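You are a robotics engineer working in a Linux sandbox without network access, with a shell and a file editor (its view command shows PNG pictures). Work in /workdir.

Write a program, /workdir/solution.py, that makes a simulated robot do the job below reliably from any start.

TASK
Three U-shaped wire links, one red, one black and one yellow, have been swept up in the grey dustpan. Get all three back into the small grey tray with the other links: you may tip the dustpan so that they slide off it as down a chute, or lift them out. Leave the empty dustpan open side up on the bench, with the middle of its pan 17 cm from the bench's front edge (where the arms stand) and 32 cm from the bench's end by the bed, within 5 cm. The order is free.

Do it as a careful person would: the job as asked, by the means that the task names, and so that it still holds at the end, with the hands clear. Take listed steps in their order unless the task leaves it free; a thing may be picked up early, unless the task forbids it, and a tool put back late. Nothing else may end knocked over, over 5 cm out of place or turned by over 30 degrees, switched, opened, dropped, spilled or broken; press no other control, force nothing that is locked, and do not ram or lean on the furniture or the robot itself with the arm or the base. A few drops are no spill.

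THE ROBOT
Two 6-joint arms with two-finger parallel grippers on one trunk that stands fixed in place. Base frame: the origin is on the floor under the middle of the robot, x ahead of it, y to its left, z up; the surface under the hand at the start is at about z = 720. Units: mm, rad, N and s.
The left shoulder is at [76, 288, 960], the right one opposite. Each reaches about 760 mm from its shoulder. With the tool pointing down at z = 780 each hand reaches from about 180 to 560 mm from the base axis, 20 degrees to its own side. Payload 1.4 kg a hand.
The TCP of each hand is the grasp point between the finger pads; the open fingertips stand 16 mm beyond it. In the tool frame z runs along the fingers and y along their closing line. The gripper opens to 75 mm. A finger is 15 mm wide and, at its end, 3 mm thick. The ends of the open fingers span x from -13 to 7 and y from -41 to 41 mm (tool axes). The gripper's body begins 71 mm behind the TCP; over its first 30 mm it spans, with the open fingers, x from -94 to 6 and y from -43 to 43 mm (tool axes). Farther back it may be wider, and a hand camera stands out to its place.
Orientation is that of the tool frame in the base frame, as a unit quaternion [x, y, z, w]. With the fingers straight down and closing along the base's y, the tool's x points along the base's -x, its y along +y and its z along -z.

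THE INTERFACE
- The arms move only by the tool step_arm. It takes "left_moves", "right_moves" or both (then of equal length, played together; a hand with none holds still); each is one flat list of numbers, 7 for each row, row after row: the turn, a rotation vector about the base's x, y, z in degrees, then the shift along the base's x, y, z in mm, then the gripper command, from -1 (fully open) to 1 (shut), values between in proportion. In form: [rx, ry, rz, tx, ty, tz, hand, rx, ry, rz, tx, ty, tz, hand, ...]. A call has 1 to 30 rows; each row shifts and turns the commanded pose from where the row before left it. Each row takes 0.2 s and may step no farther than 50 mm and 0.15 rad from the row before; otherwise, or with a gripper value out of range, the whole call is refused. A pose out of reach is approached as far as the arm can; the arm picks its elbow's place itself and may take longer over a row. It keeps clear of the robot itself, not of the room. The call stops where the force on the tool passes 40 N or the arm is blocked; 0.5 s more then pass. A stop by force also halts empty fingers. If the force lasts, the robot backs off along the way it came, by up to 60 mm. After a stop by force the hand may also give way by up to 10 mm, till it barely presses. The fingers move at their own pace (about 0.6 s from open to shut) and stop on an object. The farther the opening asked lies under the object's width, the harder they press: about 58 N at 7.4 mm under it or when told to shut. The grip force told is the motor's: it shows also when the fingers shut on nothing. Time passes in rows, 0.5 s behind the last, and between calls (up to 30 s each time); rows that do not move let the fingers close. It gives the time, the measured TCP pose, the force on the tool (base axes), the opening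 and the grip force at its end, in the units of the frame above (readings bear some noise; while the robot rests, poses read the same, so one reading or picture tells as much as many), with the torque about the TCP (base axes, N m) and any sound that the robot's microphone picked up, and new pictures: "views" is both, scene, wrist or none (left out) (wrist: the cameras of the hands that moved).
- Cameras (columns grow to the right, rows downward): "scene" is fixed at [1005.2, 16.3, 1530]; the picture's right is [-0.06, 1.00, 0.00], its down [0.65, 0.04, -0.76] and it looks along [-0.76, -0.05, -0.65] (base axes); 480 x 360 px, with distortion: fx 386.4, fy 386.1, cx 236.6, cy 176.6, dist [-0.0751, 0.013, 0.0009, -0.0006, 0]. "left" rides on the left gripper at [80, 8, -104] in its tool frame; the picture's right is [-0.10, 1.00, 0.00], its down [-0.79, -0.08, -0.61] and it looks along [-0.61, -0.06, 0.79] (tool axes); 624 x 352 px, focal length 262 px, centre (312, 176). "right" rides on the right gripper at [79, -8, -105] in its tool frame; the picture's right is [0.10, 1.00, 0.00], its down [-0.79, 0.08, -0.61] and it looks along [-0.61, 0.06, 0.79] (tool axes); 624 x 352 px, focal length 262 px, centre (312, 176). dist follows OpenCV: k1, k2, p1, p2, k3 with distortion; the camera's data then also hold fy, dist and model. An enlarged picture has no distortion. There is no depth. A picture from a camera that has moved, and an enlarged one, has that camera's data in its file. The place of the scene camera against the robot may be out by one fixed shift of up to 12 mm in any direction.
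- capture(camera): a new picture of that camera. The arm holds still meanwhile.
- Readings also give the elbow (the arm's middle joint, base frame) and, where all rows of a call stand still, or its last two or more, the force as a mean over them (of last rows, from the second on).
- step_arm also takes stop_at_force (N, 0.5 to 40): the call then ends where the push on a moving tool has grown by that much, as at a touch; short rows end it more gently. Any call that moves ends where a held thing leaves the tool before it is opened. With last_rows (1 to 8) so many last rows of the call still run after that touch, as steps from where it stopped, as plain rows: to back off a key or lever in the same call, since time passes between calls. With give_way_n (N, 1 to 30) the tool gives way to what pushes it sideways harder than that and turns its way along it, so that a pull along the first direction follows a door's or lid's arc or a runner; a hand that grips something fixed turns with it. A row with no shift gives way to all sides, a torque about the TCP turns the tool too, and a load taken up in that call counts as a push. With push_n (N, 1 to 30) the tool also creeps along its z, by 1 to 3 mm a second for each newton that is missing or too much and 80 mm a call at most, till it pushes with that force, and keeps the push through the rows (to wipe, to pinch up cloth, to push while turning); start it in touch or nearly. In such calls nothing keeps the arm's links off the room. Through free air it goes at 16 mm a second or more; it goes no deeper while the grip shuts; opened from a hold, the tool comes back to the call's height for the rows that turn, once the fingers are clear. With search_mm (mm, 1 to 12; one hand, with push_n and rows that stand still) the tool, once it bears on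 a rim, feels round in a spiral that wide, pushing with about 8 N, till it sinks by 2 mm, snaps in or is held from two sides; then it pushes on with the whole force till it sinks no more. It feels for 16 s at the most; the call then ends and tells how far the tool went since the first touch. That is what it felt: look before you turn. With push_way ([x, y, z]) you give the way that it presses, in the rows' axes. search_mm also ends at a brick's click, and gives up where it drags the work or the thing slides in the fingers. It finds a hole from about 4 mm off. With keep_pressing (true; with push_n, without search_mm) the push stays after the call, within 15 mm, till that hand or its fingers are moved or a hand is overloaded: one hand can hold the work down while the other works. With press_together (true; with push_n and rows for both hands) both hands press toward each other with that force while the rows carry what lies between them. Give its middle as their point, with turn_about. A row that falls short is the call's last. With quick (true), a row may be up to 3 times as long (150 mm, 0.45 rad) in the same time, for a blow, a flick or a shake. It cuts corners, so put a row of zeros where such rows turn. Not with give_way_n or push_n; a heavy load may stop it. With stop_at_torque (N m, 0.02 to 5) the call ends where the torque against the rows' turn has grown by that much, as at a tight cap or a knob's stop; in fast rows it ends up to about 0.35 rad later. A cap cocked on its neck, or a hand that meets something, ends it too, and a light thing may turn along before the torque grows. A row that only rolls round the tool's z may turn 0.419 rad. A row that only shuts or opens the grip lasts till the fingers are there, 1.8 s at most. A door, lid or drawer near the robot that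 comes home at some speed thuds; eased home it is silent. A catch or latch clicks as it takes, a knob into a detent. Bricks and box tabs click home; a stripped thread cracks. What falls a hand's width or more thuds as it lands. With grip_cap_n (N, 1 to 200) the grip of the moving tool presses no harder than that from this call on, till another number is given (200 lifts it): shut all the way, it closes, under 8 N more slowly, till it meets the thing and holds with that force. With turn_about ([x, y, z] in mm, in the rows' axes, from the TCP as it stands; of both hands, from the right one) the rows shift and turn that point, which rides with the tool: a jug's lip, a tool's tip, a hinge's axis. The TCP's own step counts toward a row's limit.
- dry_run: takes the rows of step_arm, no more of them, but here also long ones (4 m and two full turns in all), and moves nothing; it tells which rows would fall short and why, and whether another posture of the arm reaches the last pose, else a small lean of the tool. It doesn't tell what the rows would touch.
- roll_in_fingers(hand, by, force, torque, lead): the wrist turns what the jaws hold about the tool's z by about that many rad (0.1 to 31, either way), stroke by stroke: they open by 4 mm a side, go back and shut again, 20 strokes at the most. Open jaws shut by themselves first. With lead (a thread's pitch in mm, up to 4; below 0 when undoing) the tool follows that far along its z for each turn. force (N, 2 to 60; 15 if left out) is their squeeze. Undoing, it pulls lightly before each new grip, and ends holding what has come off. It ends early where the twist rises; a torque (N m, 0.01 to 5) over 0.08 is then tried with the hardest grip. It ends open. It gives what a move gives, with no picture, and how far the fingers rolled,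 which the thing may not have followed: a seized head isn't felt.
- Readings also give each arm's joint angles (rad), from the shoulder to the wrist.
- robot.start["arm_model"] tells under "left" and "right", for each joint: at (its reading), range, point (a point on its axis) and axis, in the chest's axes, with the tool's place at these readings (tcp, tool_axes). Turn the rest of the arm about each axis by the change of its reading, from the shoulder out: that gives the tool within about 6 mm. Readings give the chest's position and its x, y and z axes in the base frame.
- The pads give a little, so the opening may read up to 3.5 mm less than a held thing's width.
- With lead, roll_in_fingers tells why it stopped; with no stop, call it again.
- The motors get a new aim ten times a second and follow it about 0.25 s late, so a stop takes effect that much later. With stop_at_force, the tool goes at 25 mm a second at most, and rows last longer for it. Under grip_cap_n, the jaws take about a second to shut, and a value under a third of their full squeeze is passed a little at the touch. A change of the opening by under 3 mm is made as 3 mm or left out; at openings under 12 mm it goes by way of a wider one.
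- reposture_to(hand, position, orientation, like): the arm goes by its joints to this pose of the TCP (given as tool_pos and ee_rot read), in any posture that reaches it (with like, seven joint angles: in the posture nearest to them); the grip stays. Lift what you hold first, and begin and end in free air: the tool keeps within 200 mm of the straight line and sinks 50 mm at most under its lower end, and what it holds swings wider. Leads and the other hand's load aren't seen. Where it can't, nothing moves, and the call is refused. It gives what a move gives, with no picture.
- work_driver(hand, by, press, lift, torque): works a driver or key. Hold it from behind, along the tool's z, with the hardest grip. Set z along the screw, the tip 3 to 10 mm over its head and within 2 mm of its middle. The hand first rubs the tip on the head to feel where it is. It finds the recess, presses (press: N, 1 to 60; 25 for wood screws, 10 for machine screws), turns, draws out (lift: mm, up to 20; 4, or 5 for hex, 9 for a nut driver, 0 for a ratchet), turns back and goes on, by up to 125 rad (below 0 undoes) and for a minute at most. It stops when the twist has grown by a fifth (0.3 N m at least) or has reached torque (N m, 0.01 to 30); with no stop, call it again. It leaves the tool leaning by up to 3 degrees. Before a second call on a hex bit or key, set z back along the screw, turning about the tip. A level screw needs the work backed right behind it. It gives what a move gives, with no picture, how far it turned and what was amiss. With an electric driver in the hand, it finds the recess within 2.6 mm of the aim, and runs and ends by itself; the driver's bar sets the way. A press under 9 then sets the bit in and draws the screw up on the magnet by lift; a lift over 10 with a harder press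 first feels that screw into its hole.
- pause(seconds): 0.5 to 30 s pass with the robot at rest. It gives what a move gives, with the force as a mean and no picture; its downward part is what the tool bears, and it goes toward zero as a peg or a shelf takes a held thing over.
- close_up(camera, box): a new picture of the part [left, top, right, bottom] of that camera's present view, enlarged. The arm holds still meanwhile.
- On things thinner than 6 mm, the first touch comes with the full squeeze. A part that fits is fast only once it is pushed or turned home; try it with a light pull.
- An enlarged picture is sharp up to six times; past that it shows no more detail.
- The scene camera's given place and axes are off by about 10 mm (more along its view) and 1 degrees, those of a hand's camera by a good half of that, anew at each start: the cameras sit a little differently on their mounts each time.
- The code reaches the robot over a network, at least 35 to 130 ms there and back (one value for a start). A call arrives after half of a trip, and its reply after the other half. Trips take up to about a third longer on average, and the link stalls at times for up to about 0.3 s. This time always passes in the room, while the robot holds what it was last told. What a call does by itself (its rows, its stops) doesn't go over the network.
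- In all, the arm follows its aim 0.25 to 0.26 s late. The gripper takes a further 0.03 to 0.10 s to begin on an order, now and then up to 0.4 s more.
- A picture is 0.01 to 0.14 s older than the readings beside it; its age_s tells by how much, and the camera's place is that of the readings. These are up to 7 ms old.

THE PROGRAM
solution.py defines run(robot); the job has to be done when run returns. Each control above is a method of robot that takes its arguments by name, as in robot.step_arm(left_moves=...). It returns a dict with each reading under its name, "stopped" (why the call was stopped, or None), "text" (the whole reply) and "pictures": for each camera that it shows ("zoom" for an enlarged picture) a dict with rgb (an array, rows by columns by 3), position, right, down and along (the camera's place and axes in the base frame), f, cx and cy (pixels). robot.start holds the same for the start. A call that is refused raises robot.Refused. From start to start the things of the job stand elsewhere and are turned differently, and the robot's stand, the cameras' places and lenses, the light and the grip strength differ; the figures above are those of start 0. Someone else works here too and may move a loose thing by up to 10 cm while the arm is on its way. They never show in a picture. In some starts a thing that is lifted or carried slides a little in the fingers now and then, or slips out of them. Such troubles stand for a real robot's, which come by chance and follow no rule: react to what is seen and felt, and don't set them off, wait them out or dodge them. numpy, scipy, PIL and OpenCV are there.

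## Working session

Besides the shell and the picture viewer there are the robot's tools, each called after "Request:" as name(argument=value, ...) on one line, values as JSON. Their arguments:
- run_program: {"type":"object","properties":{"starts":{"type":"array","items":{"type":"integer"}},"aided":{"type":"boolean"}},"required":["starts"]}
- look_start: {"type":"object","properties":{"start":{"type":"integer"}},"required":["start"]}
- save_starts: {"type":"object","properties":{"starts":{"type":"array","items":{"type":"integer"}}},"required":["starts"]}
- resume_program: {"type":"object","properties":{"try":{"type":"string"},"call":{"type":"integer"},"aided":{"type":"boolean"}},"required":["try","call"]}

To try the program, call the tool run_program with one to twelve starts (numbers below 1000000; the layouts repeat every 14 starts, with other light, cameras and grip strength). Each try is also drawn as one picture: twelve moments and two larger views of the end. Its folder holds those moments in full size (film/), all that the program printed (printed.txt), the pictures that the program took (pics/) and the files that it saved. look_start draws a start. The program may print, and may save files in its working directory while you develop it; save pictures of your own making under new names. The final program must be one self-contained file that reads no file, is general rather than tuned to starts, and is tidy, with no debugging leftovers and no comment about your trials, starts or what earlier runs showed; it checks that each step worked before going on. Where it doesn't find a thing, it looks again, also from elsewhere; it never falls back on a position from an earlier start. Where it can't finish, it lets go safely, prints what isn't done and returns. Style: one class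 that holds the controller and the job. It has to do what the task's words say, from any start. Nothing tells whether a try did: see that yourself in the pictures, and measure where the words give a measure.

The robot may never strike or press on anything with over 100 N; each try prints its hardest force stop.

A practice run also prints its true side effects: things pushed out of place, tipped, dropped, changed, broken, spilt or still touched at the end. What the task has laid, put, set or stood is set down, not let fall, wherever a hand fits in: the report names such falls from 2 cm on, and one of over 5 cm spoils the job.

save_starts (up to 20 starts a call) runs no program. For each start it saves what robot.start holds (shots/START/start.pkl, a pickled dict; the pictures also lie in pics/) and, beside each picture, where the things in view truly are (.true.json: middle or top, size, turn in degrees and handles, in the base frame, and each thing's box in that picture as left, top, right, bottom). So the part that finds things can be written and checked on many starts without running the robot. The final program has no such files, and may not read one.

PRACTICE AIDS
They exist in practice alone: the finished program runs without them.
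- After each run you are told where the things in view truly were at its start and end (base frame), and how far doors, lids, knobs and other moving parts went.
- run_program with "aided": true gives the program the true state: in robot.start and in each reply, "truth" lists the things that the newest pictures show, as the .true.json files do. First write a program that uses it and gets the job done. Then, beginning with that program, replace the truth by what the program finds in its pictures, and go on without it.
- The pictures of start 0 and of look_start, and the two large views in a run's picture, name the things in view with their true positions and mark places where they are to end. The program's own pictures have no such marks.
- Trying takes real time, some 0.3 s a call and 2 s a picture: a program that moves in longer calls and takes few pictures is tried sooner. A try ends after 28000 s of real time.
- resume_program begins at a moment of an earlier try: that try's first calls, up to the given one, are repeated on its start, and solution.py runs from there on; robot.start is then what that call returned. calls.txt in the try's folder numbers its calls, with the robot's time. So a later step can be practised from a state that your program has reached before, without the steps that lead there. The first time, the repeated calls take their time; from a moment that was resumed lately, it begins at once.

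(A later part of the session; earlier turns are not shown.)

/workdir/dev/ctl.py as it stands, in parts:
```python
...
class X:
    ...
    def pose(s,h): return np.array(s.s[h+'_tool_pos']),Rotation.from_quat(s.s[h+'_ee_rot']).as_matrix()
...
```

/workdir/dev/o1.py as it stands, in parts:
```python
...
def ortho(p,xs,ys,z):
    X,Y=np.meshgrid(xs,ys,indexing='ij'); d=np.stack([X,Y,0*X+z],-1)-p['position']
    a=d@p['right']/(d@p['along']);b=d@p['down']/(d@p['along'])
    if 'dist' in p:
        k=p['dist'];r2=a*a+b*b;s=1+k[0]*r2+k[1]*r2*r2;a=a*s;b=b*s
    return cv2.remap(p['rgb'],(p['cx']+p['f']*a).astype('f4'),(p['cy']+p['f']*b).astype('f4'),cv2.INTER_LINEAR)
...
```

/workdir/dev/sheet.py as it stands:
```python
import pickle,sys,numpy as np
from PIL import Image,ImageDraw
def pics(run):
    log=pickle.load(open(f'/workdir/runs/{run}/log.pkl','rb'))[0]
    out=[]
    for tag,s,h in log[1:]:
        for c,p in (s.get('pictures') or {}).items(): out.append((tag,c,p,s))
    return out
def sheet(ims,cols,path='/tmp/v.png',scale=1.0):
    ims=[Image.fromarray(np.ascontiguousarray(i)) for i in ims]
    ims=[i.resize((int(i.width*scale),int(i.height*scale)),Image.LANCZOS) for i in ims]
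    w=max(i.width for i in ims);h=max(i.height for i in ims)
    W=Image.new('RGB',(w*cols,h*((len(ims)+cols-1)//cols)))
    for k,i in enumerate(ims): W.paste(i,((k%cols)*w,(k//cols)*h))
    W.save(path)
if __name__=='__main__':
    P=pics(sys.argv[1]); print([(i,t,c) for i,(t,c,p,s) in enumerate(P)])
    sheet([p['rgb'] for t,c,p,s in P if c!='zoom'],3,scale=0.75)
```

View /tmp/v.png

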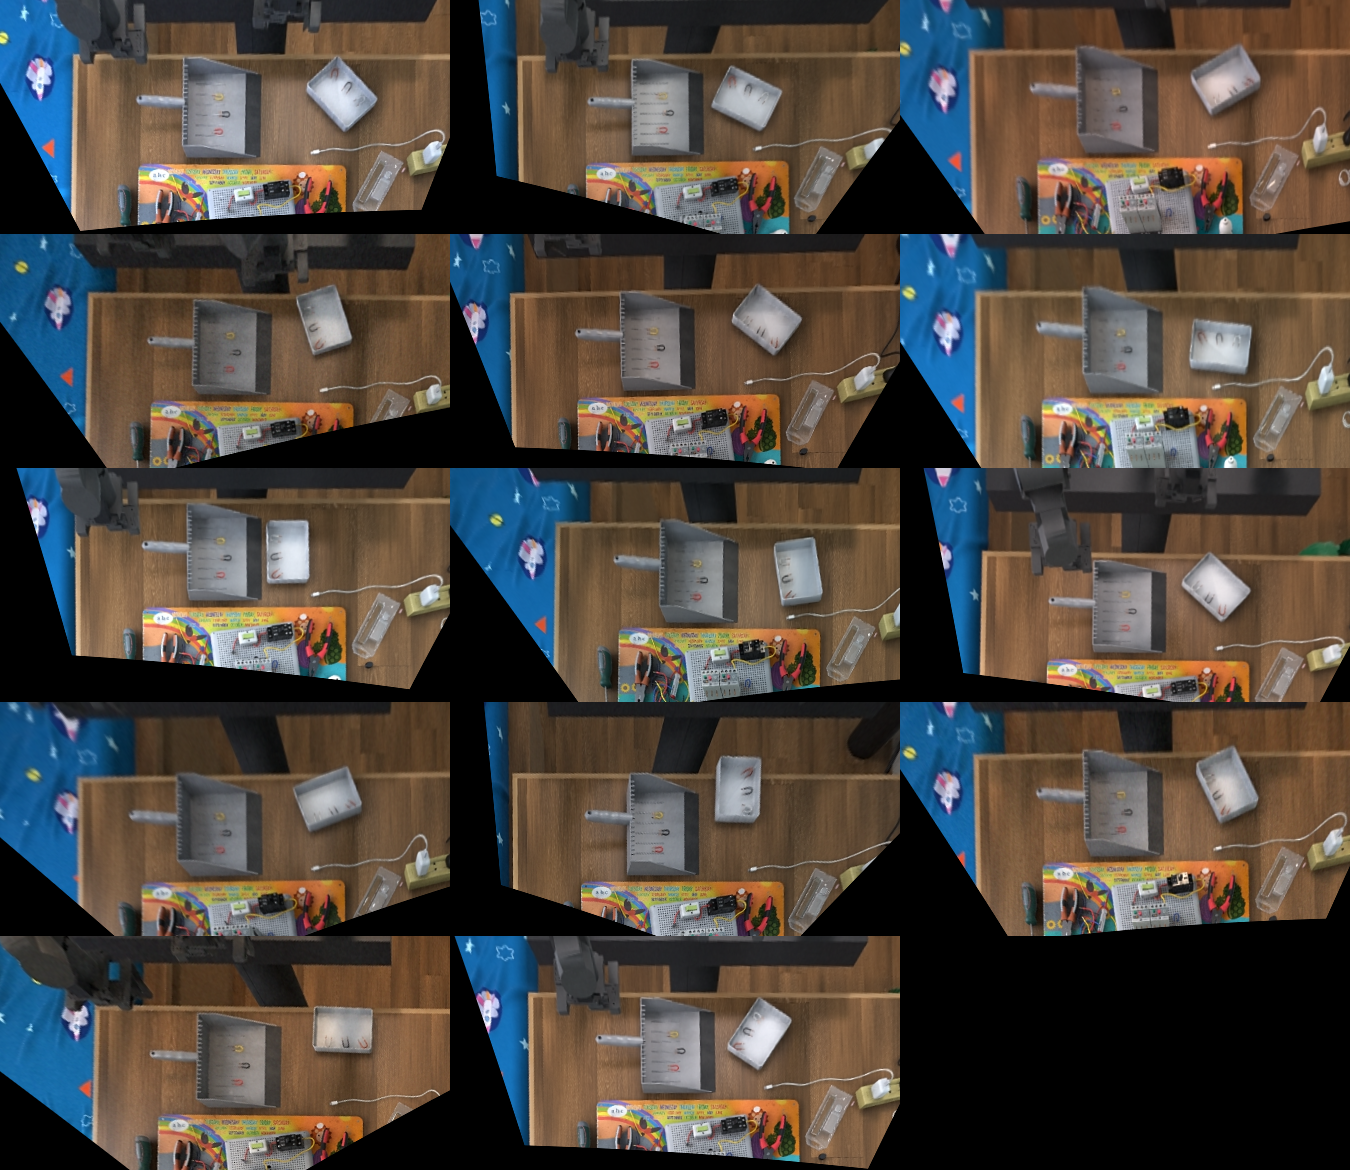

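```bash
cd /workdir/dev; cat > vis.py <<'E'
import cv2
import numpy as np
from scipy import ndimage
from scipy.spatial.transform import Rotation

BENCH_Z = 720.0
UP = np.array([0.0, 0.0, 1.0])

# Things in their own frames (mm): origin on the bench under the middle, x toward the pan's lip or along the tray.
PAN = dict(back=-110.0, knee=-56.0, lip=64.0, nose=100.0, front=110.5, side=122.5, high=62.0, low=6.0, floor=3.5,
           root=44.0, butt=52.0, radius=12.0)
TRAY = dict(end=85.0, side=60.0, high=22.0, taper=0.0, floor=3.5)


def rot(vector):
    return cv2.Rodrigues(np.asarray(vector, float))[0]


def rotvec(matrix):
    return Rotation.from_matrix(matrix).as_rotvec()


def wrap(angle, period=2 * np.pi):
    return (angle + period / 2) % period - period / 2


def to_base(pose, points):
    """Points of a thing that stands at pose = (x, y, yaw), in the base frame."""
    return np.asarray(points, float) @ rot(pose[2] * UP).T + [pose[0], pose[1], BENCH_Z]


def to_thing(pose, points):
    return (np.asarray(points, float) - [pose[0], pose[1], BENCH_Z]) @ rot(pose[2] * UP)


def make_view(picture):
    """A picture without distortion, with its camera and the mask of what may be used."""
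    rgb = np.asarray(picture["rgb"]).astype(np.float32)
    f, cx, cy = picture["f"], picture["cx"], picture["cy"]
    usable = np.ones(rgb.shape[:2], np.uint8)
    if picture.get("dist") is not None:
        lens = np.array([[f, 0, cx], [0, picture.get("fy", f), cy], [0, 0, 1.0]])
        ideal = np.array([[f, 0, cx], [0, f, cy], [0, 0, 1.0]])
        rgb, usable = (cv2.undistort(im, lens, np.asarray(picture["dist"], float), None, ideal) for im in (rgb, usable))
    axes = Rotation.from_matrix([picture["right"], picture["down"], picture["along"]]).as_matrix()
    return dict(rgb=rgb, usable=usable, eye=np.array(picture["position"], float), axes=axes, f=f,
                centre=np.array([cx, cy]) - 0.5)


def project(view, points):
    local = (np.asarray(points, float) - view["eye"]) @ view["axes"].T
    return view["centre"] + view["f"] * local[..., :2] / np.maximum(local[..., 2:], 1.0)


def sample(image, pixels):
    grid = np.clip(pixels, -1e4, 1e4).astype(np.float32).reshape(-1, pixels.shape[-2], 2)
    found = cv2.remap(image, grid, None, cv2.INTER_LINEAR, borderValue=0)
    return found.reshape(pixels.shape[:-1] + image.shape[2:])


def top_view(view, xs, ys, z):
    """The picture laid out on the level z, with rows along xs and columns along ys, and its mask."""
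    points = np.stack(np.meshgrid(xs, ys, [z], indexing="ij"), -1)[:, :, 0]
    pixels = project(view, points)
    return sample(view["rgb"], pixels), sample(view["usable"].astype(np.float32), pixels) > 0.99, points


def outline(kind, eye, spacing):
    """Points on the edges of the pan or tray that show from eye (the thing's frame): places, tangents, the ways
    into the lighter or greyer side, and which of them lie on the border between the pan's floor and its lip."""
    lines = []

    def wall(outward, top, foot):
        outward = np.array(outward, float)
        faces_eye = (eye - foot[0]) @ outward > 0
        corners = foot if faces_eye else top
        inward = UP - outward if faces_eye else -UP - outward
        lines.extend((a, b, inward, False) for a, b in zip(corners, corners[1:]))

    if kind == "tray":
        t = TRAY
        for s in (-1, 1):
            x, y, d = t["end"], t["side"], t["taper"]
            wall([0, s, 0], [(a * (x - 10), s * y, t["high"]) for a in (-1, 1)],
                 [(a * (x - 10), s * (y - d), 0) for a in (-1, 1)])
            wall([s, 0, 0], [(s * x, a * (y - 10), t["high"]) for a in (-1, 1)],
                 [(s * (x - d), a * (y - 10), 0) for a in (-1, 1)])
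    else:
        p = PAN
        for s in (-1, 1):
            y = s * p["side"]
            wall([0, s, 0], [(p["back"], y, p["high"]), (p["knee"], y, p["high"]), (p["nose"], y, p["low"])],
                 [(p["back"], y, 0), (p["nose"], y, 0)])
            wall([-1, 0, 0], *[[(p["back"], s * 30, z), (p["back"], y, z)] for z in (p["high"], 0)])
            root, butt = np.array([-135, 0, p["root"]]), np.array([-215, 0, p["butt"]])
            across = np.cross(butt - root, eye - root)
            across *= s / np.linalg.norm(across)
            lines.append((root + p["radius"] * across, butt + p["radius"] * across, -across, False))
        lines.append(((p["front"], -115, 0.5), (p["front"], 115, 0.5), [-1, 0, 0], False))
        lines.append(((p["lip"], -108, p["floor"]), (p["lip"], 108, p["floor"]), [-1, 0, 0], True))
    rows = []
    for a, b, inward, is_lip in lines:
        a, along = np.array(a, float), np.subtract(b, a)
        length = np.linalg.norm(along)
        count = max(2, round(length / spacing))
        rows += [np.r_[a + along * (i + 0.5) / count, along / length, inward, is_lip] for i in range(count)]
    rows = np.array(rows)
    return rows[:, :3], rows[:, 3:6], rows[:, 6:9], rows[:, 9] > 0


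def greyness(view):
    """How grey (0 to 1) and how light (a logarithm) each pixel is."""
    red, green, blue = np.moveaxis(cv2.GaussianBlur(view["rgb"], (0, 0), 1.2) + 6, -1, 0)
    warm, tint = (red - blue) / (red + blue), (2 * green - red - blue) / (2 * green + red + blue)
    return np.clip(2.2 - np.hypot(warm, 1.5 * tint) / 0.11, 0, 1), np.log(red + green + blue)


def search(view, kind, xs, ys, yaws):
    """The pose on a grid at which the thing's outline suits the picture best."""
    grey, light = greyness(view)
    maps = np.dstack([grey, light, view["usable"].astype(np.float32)])
    places = np.stack(np.meshgrid(xs, ys, [BENCH_Z], indexing="ij"), -1).reshape(-1, 1, 3)
    middle = sample(maps, project(view, places + [[15, 0, 4], [-15, 0, 4], [0, 15, 4], [0, -15, 4]]))
    places = places[(middle[..., 2] * (1 - middle[..., 0])).mean(1) < 0.4]
    best, best_score = None, 0
    for yaw in yaws if len(places) else []:
        eye = to_thing((np.mean(xs), np.mean(ys), yaw), view["eye"])
        points, _, inward, lip = outline(kind, eye, 24)
        inward = 7 * inward / np.linalg.norm(inward, axis=1, keepdims=True)
        inner, outer = (sample(maps, project(view, places + (points + s * inward) @ rot(yaw * UP).T)) for s in (1, -1))
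        step = np.where(lip, inner[..., 0] * np.clip(2 * (inner[..., 1] - outer[..., 1]), -1, 1),
                        inner[..., 0] - outer[..., 0])
        score = ((step - 0.5 * (1 - inner[..., 0])) * (inner[..., 2] * outer[..., 2] > 0.99)).sum(1)
        if score.max() > best_score:
            best, best_score = np.r_[places[score.argmax(), 0, :2], yaw], score.max()
    return best


def moved(view, change, pivot):
    """The view with its camera tilted about the pivot by change[:2] and raised by change[2]."""
    turn = rot([change[0], change[1], 0])
    return dict(view, eye=pivot + turn @ (view["eye"] - pivot) + change[2] * UP, axes=view["axes"] @ turn.T)


def fit_edges(view, kind, pose, pivot=None, debug=None):
    """Refines the pose on the picture's edges; with a pivot, the camera's tilt and height as well.
    Gives the pose, the change of the camera, the share of the outline that fits and the spread of the six."""
    rgb = cv2.GaussianBlur(view["rgb"], (0, 0), 0.8)
    state = np.r_[pose, 0, 0, 0]
    doubt = np.r_[60, 60, 0.5, [0.07, 0.07, 8] if pivot is not None else [1e-6, 1e-6, 1e-4]]
    pivot = view["eye"] if pivot is None else pivot
    prior, nudges = state.copy(), np.diag([0.1, 0.1, 1e-3, 1e-3, 1e-3, 0.1])

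    def pixels(state, points):
        return project(moved(view, state[3:], pivot), to_base(state, points))

    scale = view["f"] / np.linalg.norm(view["eye"] - to_base(pose, np.zeros(3)))
    for reach in np.maximum(scale * np.array([12, 9, 6, 4, 3, 2.5]), 3):
        points, tangents, inward, lip = outline(kind, to_thing(state, moved(view, state[3:], pivot)["eye"]), 5)
        at = pixels(state, points)
        normal = (pixels(state, points + tangents) - at)[:, ::-1] * [1, -1]
        normal /= np.linalg.norm(normal, axis=1, keepdims=True) + 1e-9
        normal *= np.sign((normal * (pixels(state, points + inward) - at)).sum(1))[:, None]
        offsets = np.arange(-np.ceil(reach) - 1, np.ceil(reach) + 1.1, 0.25)
        strip = at[:, None] + offsets[:, None] * normal[:, None]
        seen = sample(view["usable"].astype(np.float32), strip).min(1) > 0.99
        profile = np.einsum("nkc,nc->nk", sample(rgb, strip), np.where(lip[:, None], [0.2, 0.2, 0.2], [-0.8, 0, 1]))
        rise, offsets = profile[:, 8:] - profile[:, :-8], offsets[4:-4]
        pick = (rise * (1 - 0.4 * (offsets / reach) ** 2)).argmax(1)
        found = seen & (rise[np.arange(len(pick)), pick] > 5) & (pick > 0) & (pick < len(offsets) - 1)
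        if found.sum() < 15:
            return None
        goal, normal, points = (at + offsets[pick, None] * normal)[found], normal[found], points[found]
        for _ in range(4):
            at = pixels(state, points)
            miss = ((goal - at) * normal).sum(1)
            slopes = np.array([((pixels(state + n, points) - at) * normal).sum(1) / n.sum() for n in nudges]).T
            weight = 0.2 / (1 + (miss / (0.25 * reach)) ** 2) ** 2
            firmness = slopes.T * weight @ slopes + np.diag(doubt ** -2.0)
            state = state + np.linalg.solve(firmness, slopes.T * weight @ miss + (prior - state) / doubt ** 2)
    share = (np.abs(miss) < max(1.3, 1.5 * scale)).sum() / seen.sum()
    if debug is not None: debug.update(goal=goal,normal=normal,points=points,miss=miss,found=found,at=at)
    return state[:3], state[3:], share, np.sqrt(np.diag(np.linalg.inv(firmness)))
E
cat > t1.py <<'E'
import pickle,time,json,sys
from vis import *
from sheet import *
np.set_printoptions(suppress=True,linewidth=200,precision=1)
def truth(i):
    T={}
    for c in ('scene','left','right'):
        for t in json.load(open(f'../shots/{i%14}/pics/000_{c}.true.json'))['things']: T[t['name']]=t
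    p=T['dustpan']['centre'];t=T['grey link tray']
    return T,np.array([p[0],p[1]+61,np.pi/2]),np.array([*t['centre'][:2],np.radians(t['yaw'])])
if __name__=='__main__':
  for i in range(14):
    d=pickle.load(open(f'../shots/{i}/start.pkl','rb')); v=make_view(d['pictures']['scene']); T,pan,tray=truth(i)
    t0=time.time();o=[]
    for kind,tr,per in(('pan',pan,2*np.pi),('tray',tray,np.pi)):
        p=search(v,kind,np.arange(150,560,8.),np.arange(-500,560,8.),np.arange(0,per,0.08))
        r=fit_edges(v,kind,p)
        e=r[0]-tr;e[2]=np.degrees(wrap(e[2],per)); o+=[kind,e,round(r[2],2)]
    print(i,*o,round(time.time()-t0,1))
E
python3 t1.py
```

```text
0 pan [-0.  29.4 -0.9] 0.93 tray [ 135.6 -345.6   47.1] 0.53 1.5
1 pan [-6.4  7.   0.6] 0.8 tray [-10.5   6.6   0.7] 1.0 1.2
2 pan [-13.9 -27.7   0.2] 0.63 tray [-19.  -27.3   0.3] 1.0 1.1
3 pan [ 9.3 11.3 -0.9] 0.74 tray [10.6 12.5 -0.4] 1.0 1.0
4 pan [ -3.7 -18.7   1.3] 0.69 tray [-10.4 -21.3   0.8] 1.0 1.2
5 pan [ 18.  -13.9   0.2] 0.7 tray [  3.9 -14.   -0.6] 1.0 1.2
6 pan [-25.2 -18.4  -0.1] 0.8 tray [-27.7 -18.6  -0.1] 1.0 1.5
7 pan [ 7.9 16.8  3.1] 0.55 tray [-7.2  9.2 -0.6] 1.0 1.3
8 pan [31.3 -4.7 -0.6] 0.68 tray [35.9 -5.6 -0.1] 1.0 1.4
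9 pan [ -0.9 -15.5   0.6] 0.72 tray [ -6.7 -18.1   1.7] 1.0 1.5
10 pan [-2.5 -7.1 -0.1] 0.76 tray [-4.6 -7.3  0.1] 1.0 1.4
11 pan [-10.4 -13.4   0.4] 0.77 tray [-18.3 -12.1   0.4] 1.0 1.4
12 pan [-8.2 -9.6 -0.9] 0.77 tray [-6.7 -8.2 -0.1] 1.0 1.5
13 pan [-1.7 -8.2  0.3] 0.7 tray [-3.4 -9.4  0.4] 1.0 1.4
```

```bash
cd /workdir/dev; python3 -c "
from sheet import *
ims=[]
for r in ('005_start1','005_start10'):
    a=pics(r)
    for k in (5,16): ims.append(a[k][2]['rgb'][100:220,240:390])
import cv2
l=pickle.load(open('../runs/003_start0/log.pkl','rb'))
for t,s in l:
    if t in('touch','shut') and 'right' in s['pictures']: ims.append(s['pictures']['right']['rgb'][110:230,240:390])
sheet(ims,3,scale=3)
"
```

```text
(no output)
```

View /tmp/v.png

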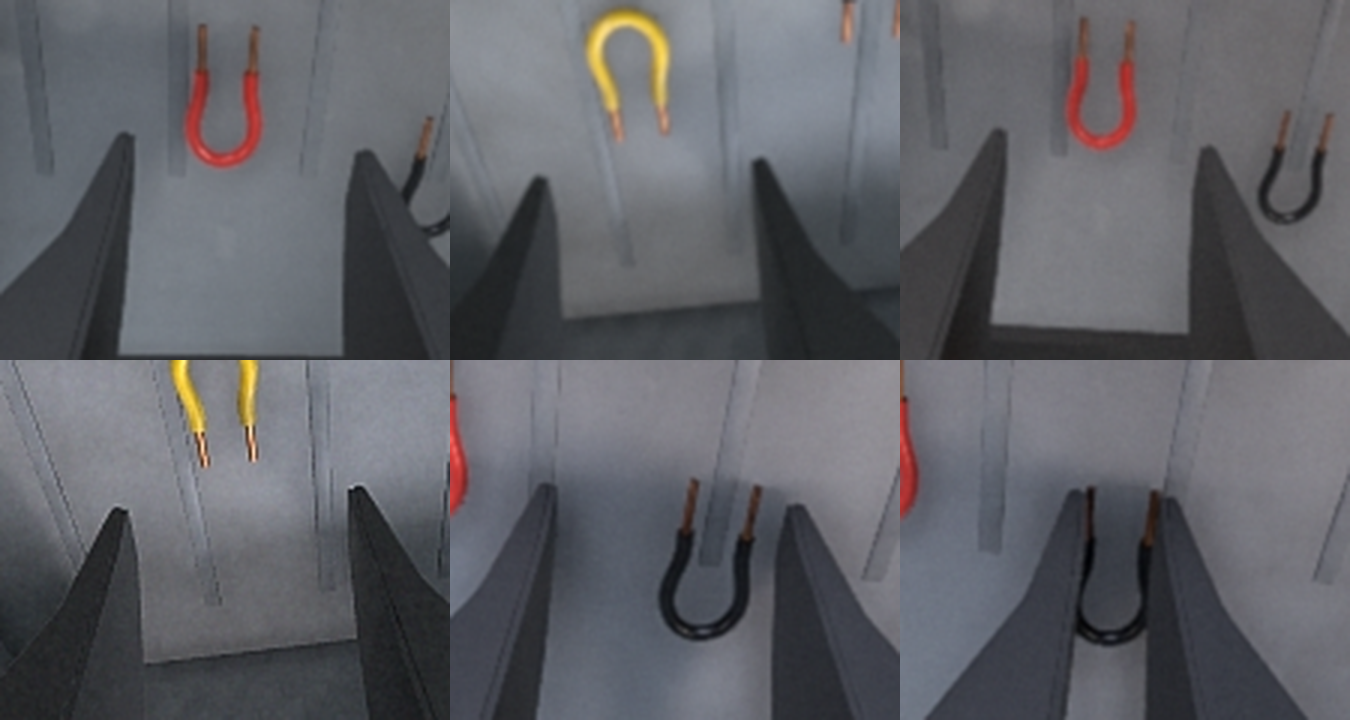

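```bash
cd /workdir/dev; cat >> vis.py <<'E'


def hide_fingers(view, place, turn, gap):
    """Strikes the gripper from the mask of a hand camera's view."""
    for s in (-1, 1):
        corners = [(x, s * (gap / 2 + y), z) for xs, ys, z in (((-10, 7), (0, 4), 17), ((-60, 4), (0, 25), -65))
                   for x in xs for y in ys]
        hull = cv2.convexHull(np.round(project(view, place + np.array(corners) @ turn.T)).astype(np.int32))
        cv2.fillConvexPoly(view["usable"], hull, 0)
        cv2.polylines(view["usable"], [hull], True, 0, 9)
    view["usable"][int(0.78 * len(view["usable"])):] = 0
E
cat > t2.py <<'E'
import vis
from t1 import *
from scipy.optimize import least_squares
def load(runs):
    out=[]
    for r in runs:
        i=int(r.split('start')[1]); T,pan,tray=truth(i)
        for k,(tag,c,p,s) in enumerate(pics(r)):
            if c=='scene': continue
            v=make_view(p); kind='tray' if 'tray' in tag else 'pan'; tr=tray if kind=='tray' else pan
            piv=to_base(tr,[0,0,0.])
            if c!='zoom':
                P=np.array(s[c+'_tool_pos']);R=Rotation.from_quat(s[c+'_ee_rot']).as_matrix(); piv=P+16*R[:,2]
                hide_fingers(v,P,R,s[c+'_finger_gap']); v['usable']=cv2.erode(v['usable'],np.ones((9,9),'u1'))
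            out.append(dict(name=f'{i}/{k}/{tag}/{c}',v=v,kind=kind,tr=tr,piv=piv))
    return out
def fit(d):
    g=np.arange(-60,61,6.);tr=d['tr']
    p=d['pose'] if 'pose' in d else search(d['v'],d['kind'],tr[0]+g,tr[1]+g,tr[2]+np.arange(-.2,.21,.05))
    d['dbg']={}; r=fit_edges(d['v'],d['kind'],p,d['piv'],d['dbg']); d['r']=r; return r
def draw(d):
    im=d['v']['rgb'].astype('u1').copy(); im[d['v']['usable']==0]//=2
    g=d['dbg']
    for a,b in zip(g['at'],g['goal']):
        cv2.circle(im,tuple(np.round(b).astype(int)),1,(255,0,0),-1); cv2.circle(im,tuple(np.round(a).astype(int)),0,(0,255,0),-1)
    return im
if __name__=='__main__':
    D=load([f'005_start{i}' for i in (1,2,7,10)])
    for d in D: fit(d)
    for rnd in range(4):
      for kind,M,keys in(('pan',vis.PAN,['back','knee','lip','high','low','root','butt','radius','floor']),('tray',vis.TRAY,['end','side','taper'])):
        S=[d for d in D if d['kind']==kind and d['r'] is not None and d['r'][2]>0.4]
        H=np.zeros((len(keys),)*2);b=np.zeros(len(keys))
        for d in S:
            st=np.r_[d['r'][0],d['r'][1]];g=d['dbg'];eye=to_thing(st,moved(d['v'],st[3:],d['piv'])['eye'])
            base=outline(kind,eye,5)[0]
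            if len(base)!=len(g['found']): continue
            f=lambda st,P:((project(moved(d['v'],st[3:],d['piv']),to_base(st,P[g['found']]))-g['goal'])*g['normal']).sum(1)
            r0=f(st,base);J=[]
            try:
              for k in keys:
                M[k]+=1e-3;J.append((f(st,outline(kind,eye,5)[0])-r0)/1e-3);M[k]-=1e-3
            except IndexError: M[k]-=1e-3; continue
            for n in np.eye(6)*1e-4: J.append((f(st+n,base)-r0)/1e-4)
            J=np.array(J).T;w=1/(1+(r0/2)**2);A=J.T*w@J;c=J.T*w@r0;n=len(keys)
            A[n:,n:]+=np.diag([0,0,0,1e4,1e4,.05] if 'zoom' in d['name'] else [0,0,0,1,1,1e-3])
            K=A[:n,n:]@np.linalg.inv(A[n:,n:]);H+=A[:n,:n]-K@A[n:,:n];b+=c[:n]-K@c[n:]
        dx=-np.linalg.solve(H+2*np.eye(len(keys)),b)
        for k,x in zip(keys,dx): M[k]+=x
        if rnd==3: print({k:round(float(v),1) for k,v in M.items()})
      for d in D: fit(d)
    for d in D:
        r=d['r']
        if r is None: print(d['name'],None);continue
        e=r[0]-d['tr'];e[2]=np.degrees(wrap(e[2],np.pi))
        print(d['name'],e,np.r_[np.degrees(r[1][:2]),r[1][2]],round(r[2],2),np.r_[r[3][:2],np.degrees(r[3][2:5]),r[3][5]])
    sheet([draw(d) for d in D if d['name'].split('/')[:2] in [['10',str(k)] for k in (1,2,4,5,7,9,11,13,16)]],3,scale=.75)
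E
python3 t2.py
```

```text
{'back': -106.7, 'knee': -55.6, 'lip': 64.5, 'nose': 100.0, 'front': 110.5, 'side': 122.5, 'high': 51.9, 'low': 5.5, 'floor': 5.3, 'root': 47.2, 'butt': 54.0, 'radius': 11.6}
{'end': 85.0, 'side': 60.2, 'high': 22.0, 'taper': 0.8, 'floor': 3.5}
1/1/zdustpan/zoom [-9.2  7.5  0.5] [-0.6  0.6  5. ] 0.98 [1.3 0.4 0.2 0.3 0.3 1.7]
1/2/zgrey link tray/zoom [-9.8  6.3  0.6] [ 0.5  1.4 -0.2] 1.0 [1.5 0.9 0.4 0.5 0.4 1.8]
1/3/panhigh/right [-2.8  1.   3.9] [ 0.4  1.8 -4.7] 1.0 [2.6 2.8 0.3 0.6 0.7 0.6]
1/4/pan/right [-1.7  4.1  3.9] [ 0.   1.8 -4.2] 1.0 [1.3 1.3 0.3 0.4 0.5 0.5]
1/5/pan/right [0.2 0.8 4.1] [ 0.5  1.4 -3.8] 0.79 [0.9 2.7 0.8 0.5 0.7 2.1]
1/6/pan/right [-4.  10.1  3.8] [-0.1  2.2 -3.4] 1.0 [1.1 1.7 0.6 0.5 0.5 1.4]
1/7/lip/right [0.9 5.8 3.9] [-0.4  2.  -6.3] 1.0 [1.4 0.5 0.3 0.4 0.6 0.4]
1/9/tray/right [21.2 17.4  6.5] [ 0.3 -1.5  2.9] 0.46 [1.6 4.3 0.9 3.4 0.9 3.3]
1/10/handle/right [-12.1  -2.5   3.7] [ 1.7  0.9 -3.1] 1.0 [1.1 1.1 0.4 0.4 0.5 2.4]
1/11/handle/right [-12.7  -4.5   3.5] [-0.5  1.1 -0.8] 1.0 [2.3 8.2 0.8 3.4 1.3 3.6]
1/12/trayhigh/left [ 4.8 -5.5  0.6] [-0.1 -0.9 -2.5] 1.0 [4.8 7.8 0.9 2.7 1.9 1.1]
1/13/tray/left [-2.7 -7.   0.6] [-0.4 -1.4 -0.9] 1.0 [0.7 0.9 0.4 1.3 0.9 0.7]
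1/14/pan/left [-5.3 -5.1  0.5] [-1.4 -1.1 -2.1] 0.96 [1.4 0.5 0.2 0.3 0.6 1. ]
1/15/pan/left [-6.  -6.2  0.5] [-1.1 -1.1 -1.8] 0.99 [1.2 0.3 0.2 0.4 0.8 1.1]
1/16/pan/left [-14.1 -11.    1.7] [-0.5  2.2  0.2] 0.8 [1.8 1.9 0.8 1.  0.6 1.3]
2/1/zdustpan/zoom [-17.  -28.7   0.7] [0.1 0.  2.5] 1.0 [2.1 0.7 0.2 0.2 0.2 1.8]
2/2/zgrey link tray/zoom [-20.5 -27.2   0.3] [-0.1  0.1  1.5] 1.0 [3.8 0.3 0.4 0.3 0.4 2.9]
2/3/panhigh/right [ 3.2 -9.1 -0.9] [ 0.7 -2.3  3. ] 1.0 [2.4 2.8 0.3 0.6 0.7 0.7]
2/4/pan/right [ 4.4 -6.8 -1.3] [ 0.2 -1.9  2.9] 1.0 [1.4 1.3 0.3 0.4 0.5 0.5]
2/5/pan/right [ 3.8 -6.4 -1.2] [ 0.5 -2.3  3.8] 0.99 [1.  1.3 0.4 0.4 0.5 1.1]
2/6/pan/right [ 2.7 -7.  -1. ] [ 0.7 -2.3  2.5] 0.98 [1.  1.5 0.5 0.5 0.5 1.5]
2/7/lip/right [ 0.7 -8.6 -1.1] [ 0.6 -2.2  0.7] 1.0 [1.9 0.5 0.4 0.4 0.7 0.4]
2/9/tray/right [-5.5 -1.8 -0.1] [-0.3 -2.  -1. ] 0.98 [1.4 1.4 0.5 0.8 1.5 0.5]
2/10/handle/right [ 6.7 -7.2 -2.1] [ 1.6 -1.1 -2.6] 0.97 [1.2 1.1 0.5 0.5 0.7 3.2]
2/11/handle/right [  7.8 -11.3  -2.2] [-0.4 -0.9  0.2] 0.75 [2.  9.5 0.8 3.9 1.4 5. ]
2/12/trayhigh/left [ 8.  -6.2 -1.8] [0.7 2.3 3.4] 1.0 [5.7 7.2 0.8 2.4 2.2 1.3]
2/13/tray/left [  4.  -14.6  -2.1] [3.4 2.1 6.8] 1.0 [28.2 53.   0.4  2.   3.5  0.8]
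2/14/pan/left [-10.8 -23.3  -2. ] [3.8 0.1 6. ] 1.0 [3.3 0.9 0.5 0.5 1.4 2. ]
2/15/pan/left [-10.8 -23.9  -2.1] [4.  0.1 7. ] 1.0 [1.7 0.4 0.4 0.5 1.1 1.6]
2/16/pan/left [ -9.7 -26.8  -2.1] [4.3 0.7 3.4] 0.85 [2.5 0.4 0.5 0.6 1.4 1.8]
7/1/zdustpan/zoom [-21.4   9.6  -0.4] [-0.4  0.8 14.4] 1.0 [1.7 0.4 0.2 0.2 0.2 1.5]
7/2/zgrey link tray/zoom [-16.7  11.   -0.8] [-0.3  0.8 10.1] 1.0 [2.2 0.3 0.2 0.5 0.3 1.9]
7/3/panhigh/right [5.  2.3 2.2] [ 0.8  1.  -3.7] 1.0 [2.4 2.9 0.3 0.6 0.7 0.7]
7/4/pan/right [5.8 5.2 2.1] [ 0.7  1.1 -3.8] 1.0 [1.3 1.3 0.3 0.4 0.5 0.5]
7/5/pan/right [6.8 4.5 2.1] [ 0.9  0.7 -2.2] 1.0 [1.  1.7 0.4 0.4 0.5 1.1]
7/6/pan/right [4.5 9.1 1.8] [ 0.6  1.4 -3.3] 1.0 [1.1 1.9 0.6 0.5 0.5 1.6]
7/7/lip/right [7.  5.9 2.1] [ 0.5  1.1 -5.4] 1.0 [1.4 0.5 0.3 0.4 0.5 0.4]
7/9/tray/right [-2.6  1.   0.8] [-0.7  1.8 -7. ] 1.0 [1.  2.4 0.4 2.4 1.  0.6]
7/10/handle/right [1.3 2.2 1.8] [ 1.6  0.5 -2.5] 0.99 [1.2 1.2 0.6 0.6 0.8 4.2]
7/11/handle/right [-1.3 -0.1  2.2] [-0.6  0.2 -1.7] 0.93 [2.3 9.5 0.9 3.7 1.4 4.1]
7/12/trayhigh/left [ 2.3 -7.7 -1.7] [-0.5  0.4  0.6] 1.0 [6.6 7.8 0.7 2.9 2.2 2. ]
7/13/tray/left [-3.2 -9.4 -1.7] [-0.9  0.7  1.2] 1.0 [1.3 0.5 0.3 0.8 1.2 0.5]
7/14/pan/left [ -8.1 -10.7  -2.2] [-0.8  1.2  1.4] 0.97 [1.7 0.6 0.2 0.4 0.7 1.2]
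7/15/pan/left [ -7.6 -11.   -2.3] [-0.4  1.1  1.3] 1.0 [1.3 0.3 0.3 0.5 0.8 1.2]
7/16/pan/left [ -3.2 -10.   -2.3] [-0.8  1.1 -0.3] 0.79 [3.3 2.1 1.6 2.1 0.8 3.2]
10/1/zdustpan/zoom [-6.  -5.6  0.1] [-0.2  0.5  4.7] 0.97 [1.5 0.6 0.2 0.2 0.2 1.5]
10/2/zgrey link tray/zoom [-13.3  -2.5   0.2] [ 0.6 -0.   8.4] 1.0 [3.  1.7 0.3 0.4 0.3 2.5]
10/3/panhigh/right [10.1 20.   2.8] [ 1.9 -1.4 13.8] 0.8 [3.3 3.8 0.4 0.8 0.9 1. ]
10/4/pan/right [21.  10.1  3.6] [ 2.9 -2.3 -0. ] 0.75 [1.8 2.5 0.5 0.7 0.7 1.1]
10/5/pan/right [ 33.4 -12.9   1.1] [-1.1  0.4 -5.1] 0.6 [2.1 1.6 0.6 0.5 0.8 0.9]
10/6/pan/right [14.5  5.   4.3] [ 2.7 -1.8 -0.8] 0.83 [1.3 2.2 0.8 0.7 0.6 2.5]
10/7/lip/right [26.1 11.5  3.6] [ 2.9 -3.7  3.3] 0.81 [2.3 0.9 0.5 0.7 0.9 1.1]
10/9/tray/right [ 6.6 -4.4  1.5] [-0.4 -0.2 16. ] 1.0 [1.1 2.  0.4 1.9 1.1 1. ]
10/10/handle/right [-2.8 12.5  2.2] [ 2.2 -0.3  4.3] 0.96 [1.4 1.4 0.8 0.7 0.9 4.8]
10/11/handle/right [-0.4 -2.8  0.3] [-0.2  1.3 -0. ] 0.57 [2.6 7.2 0.9 3.6 1.7 5.4]
10/12/trayhigh/left [-5.5  3.7  2.4] [-0.6 -0.9 -4.8] 1.0 [6.7 5.8 0.7 2.3 2.3 1.5]
10/13/tray/left [-0.1  6.9  2.2] [-0.6 -1.5 -5.2] 1.0 [0.8 0.6 0.4 0.8 0.8 0.5]
10/14/pan/left [4.  7.  2.2] [-1.3 -1.1 -4.8] 0.96 [1.2 0.5 0.2 0.3 0.5 1. ]
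10/15/pan/left [4.5 6.9 2.2] [-1.4 -1.5 -5.9] 0.96 [1.1 0.3 0.2 0.8 0.7 1.1]
10/16/pan/left [-5.7 -8.5  4.2] [ 1.3 -0.2 -1.2] 0.63 [4.5 2.8 1.2 1.5 2.1 3.9]
```

View /tmp/v.png

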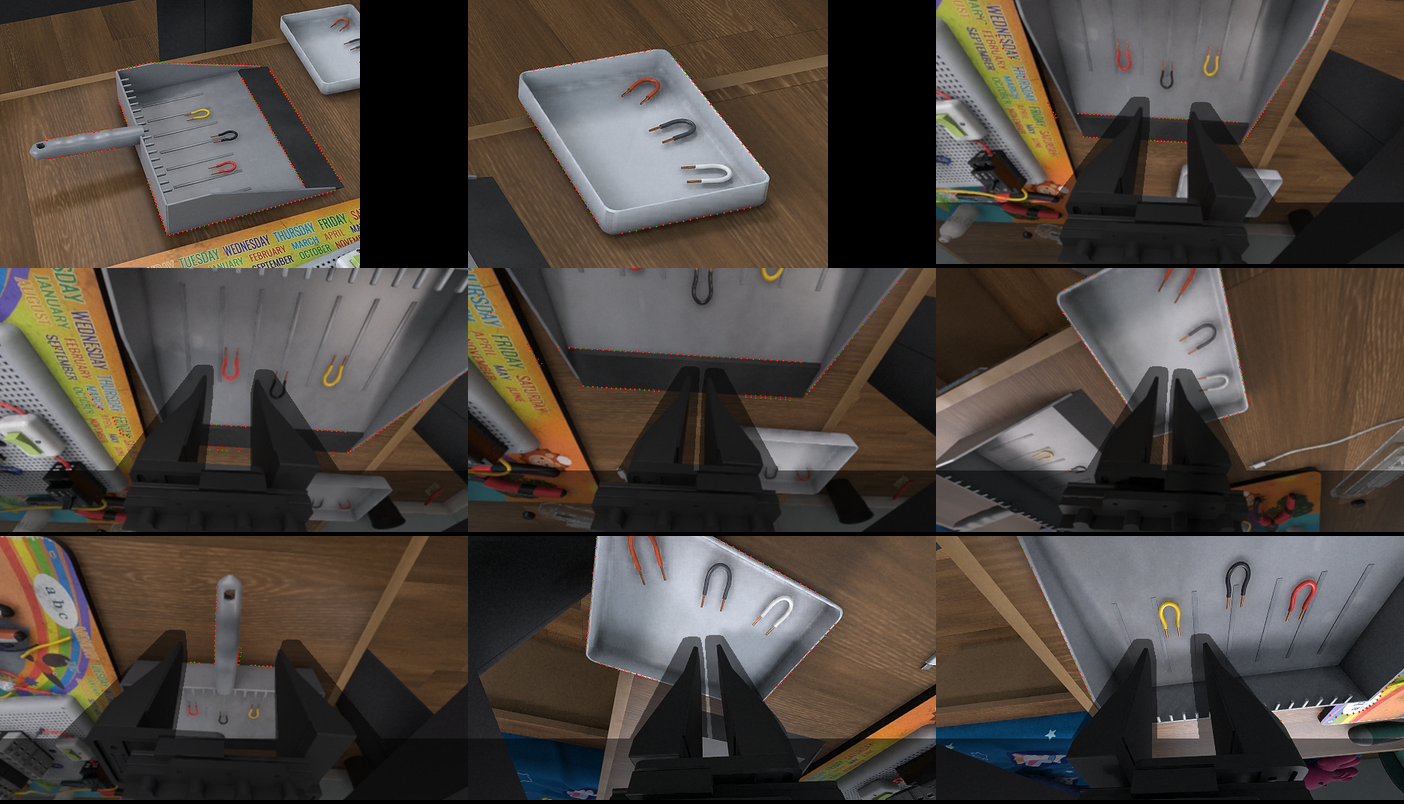

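```bash
cd /workdir/dev; sed -i 's/^PAN = dict(.*/PAN = dict(back=-107.0, knee=-56.0, lip=64.5, nose=100.0, front=110.5, side=122.5, high=52.0, low=5.5, floor=3.5, sill=5.0,/; s/^           root=44.0, butt=52.0, radius=12.0)/           root=47.0, butt=54.0, radius=11.6)/; s/(p\["lip"\], -108, p\["floor"\]), (p\["lip"\], 108, p\["floor"\])/(p["lip"], -108, p["sill"]), (p["lip"], 108, p["sill"])/; s/taper=0.0/taper=0.8/' vis.py
cat > t3.py <<'E'
from t1 import *
for i in range(14):
    d=pickle.load(open(f'../shots/{i}/start.pkl','rb')); T,pan,tray=truth(i); o=[]
    for c in('scene','left','right'):
        v=make_view(d['pictures'][c])
        if c!='scene': hide_fingers(v,np.array(d[c+'_tool_pos']),Rotation.from_quat(d[c+'_ee_rot']).as_matrix(),75)
        g=np.stack(np.meshgrid(np.arange(-60,40,5),np.arange(-80,80,5),[3]),-1).reshape(-1,3)
        w=np.stack(np.meshgrid(np.r_[np.arange(-380,-260,5),np.arange(140,300,5)],np.arange(-100,100,5),[0]),-1).reshape(-1,3)
        s=''
        for P in(g,w):
            px=project(v,to_base(pan,P));ok=sample(v['usable'].astype('f4'),px)>.99
            if ok.sum()<20: s+=' '*17;continue
            col=sample(v['rgb'],px)[ok]+6
            r,gg,b=col.T;warm=(r-b)/(r+b);tint=(2*gg-r-b)/(2*gg+r+b)
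            s+=' %3d %5.2f %5.2f,'%(np.median(gg),np.median(warm),np.median(tint))
        o.append(s)
    print('%2d'%i,' |'.join(o))
E
python3 t3.py
```

```text
 0  163 -0.03 -0.01, 119  0.19 -0.01, | 156 -0.04 -0.01, 105  0.24 -0.02, | 125 -0.02 -0.02,  88  0.22 -0.02,
 1  163 -0.00 -0.00,  93  0.26 -0.00, | 157 -0.04 -0.00, 164  0.06 -0.01, | 132 -0.04 -0.00,  89  0.25 -0.01,
 2  126  0.02 -0.02,  96  0.31 -0.03, | 130 -0.03 -0.02,  85  0.29 -0.02, | 126 -0.04 -0.01,  97  0.20 -0.01,
 3  107  0.01 -0.00,  92  0.26 -0.01, | 119 -0.02 -0.00,  97  0.27 -0.01, | 118 -0.01 -0.00,  97  0.22 -0.01,
 4  134  0.02 -0.01,  84  0.29 -0.02, | 126 -0.03 -0.01, 108  0.08 -0.01, | 157 -0.03 -0.01, 106  0.24 -0.01,
 5  139 -0.04 -0.00, 106  0.24  0.00, | 128 -0.03 -0.00, 120  0.05 -0.01, | 124 -0.01 -0.01, 106  0.22 -0.02,
 6  155 -0.04 -0.00, 105  0.25 -0.00, | 134 -0.02 -0.01, 148  0.10 -0.02, | 134 -0.07 -0.01, 110  0.22 -0.01,
 7  117 -0.02  0.00, 100  0.24  0.00, | 135 -0.00 -0.01, 135  0.11 -0.02, | 126 -0.04  0.00,  93  0.19 -0.01,
 8  147  0.00 -0.01, 101  0.27 -0.02, | 129 -0.02 -0.01, 168  0.09 -0.02, | 121 -0.02 -0.01,  95  0.23 -0.02,
 9  119 -0.03 -0.01,  88  0.26 -0.01, | 145 -0.03 -0.00, 121  0.08 -0.01, | 109 -0.02 -0.00,  88  0.26 -0.01,
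10  139 -0.03 -0.00,  85  0.27 -0.00, | 129 -0.04 -0.01,  93  0.21 -0.01, | 123 -0.01 -0.01,  89  0.23 -0.02,
11  130  0.01 -0.01,  97  0.29 -0.01, | 120 -0.04  0.00,  86  0.27 -0.00, | 107 -0.00  0.00,  87  0.28 -0.01,
12  135  0.04 -0.00,  95  0.31 -0.02, | 131  0.04 -0.01, 110  0.15 -0.02, | 134  0.03  0.00,  97  0.28 -0.01,
13  155 -0.02 -0.01, 105  0.24 -0.01, | 135 -0.03  0.00, 143  0.11 -0.00, | 145 -0.04  0.00, 116  0.23 -0.01,
```

```bash
cd /workdir/dev; cat > t4.py <<'E'
from t2 import *
D=load([f'005_start{i}' for i in (1,2,7)])
ims=[]
for d in D:
    k=d['name'].split('/')[1]
    if k not in('1','15','6'):continue
    r=fit(d); v=moved(d['v'],r[1],d['piv'])
    g=np.stack(np.meshgrid(np.arange(-45,30,.25),np.arange(-70,70,.25),[5.],indexing='ij'),-1)[:,:,0]
    im=sample(v['rgb'],project(v,to_base(r[0],g))).astype('u1')
    im[::40,::4]=255;im[::4,::40]=255
    ims.append(im)
sheet(ims[:6],3,scale=.85)
E
python3 t4.py
```

```text
(no output)
```

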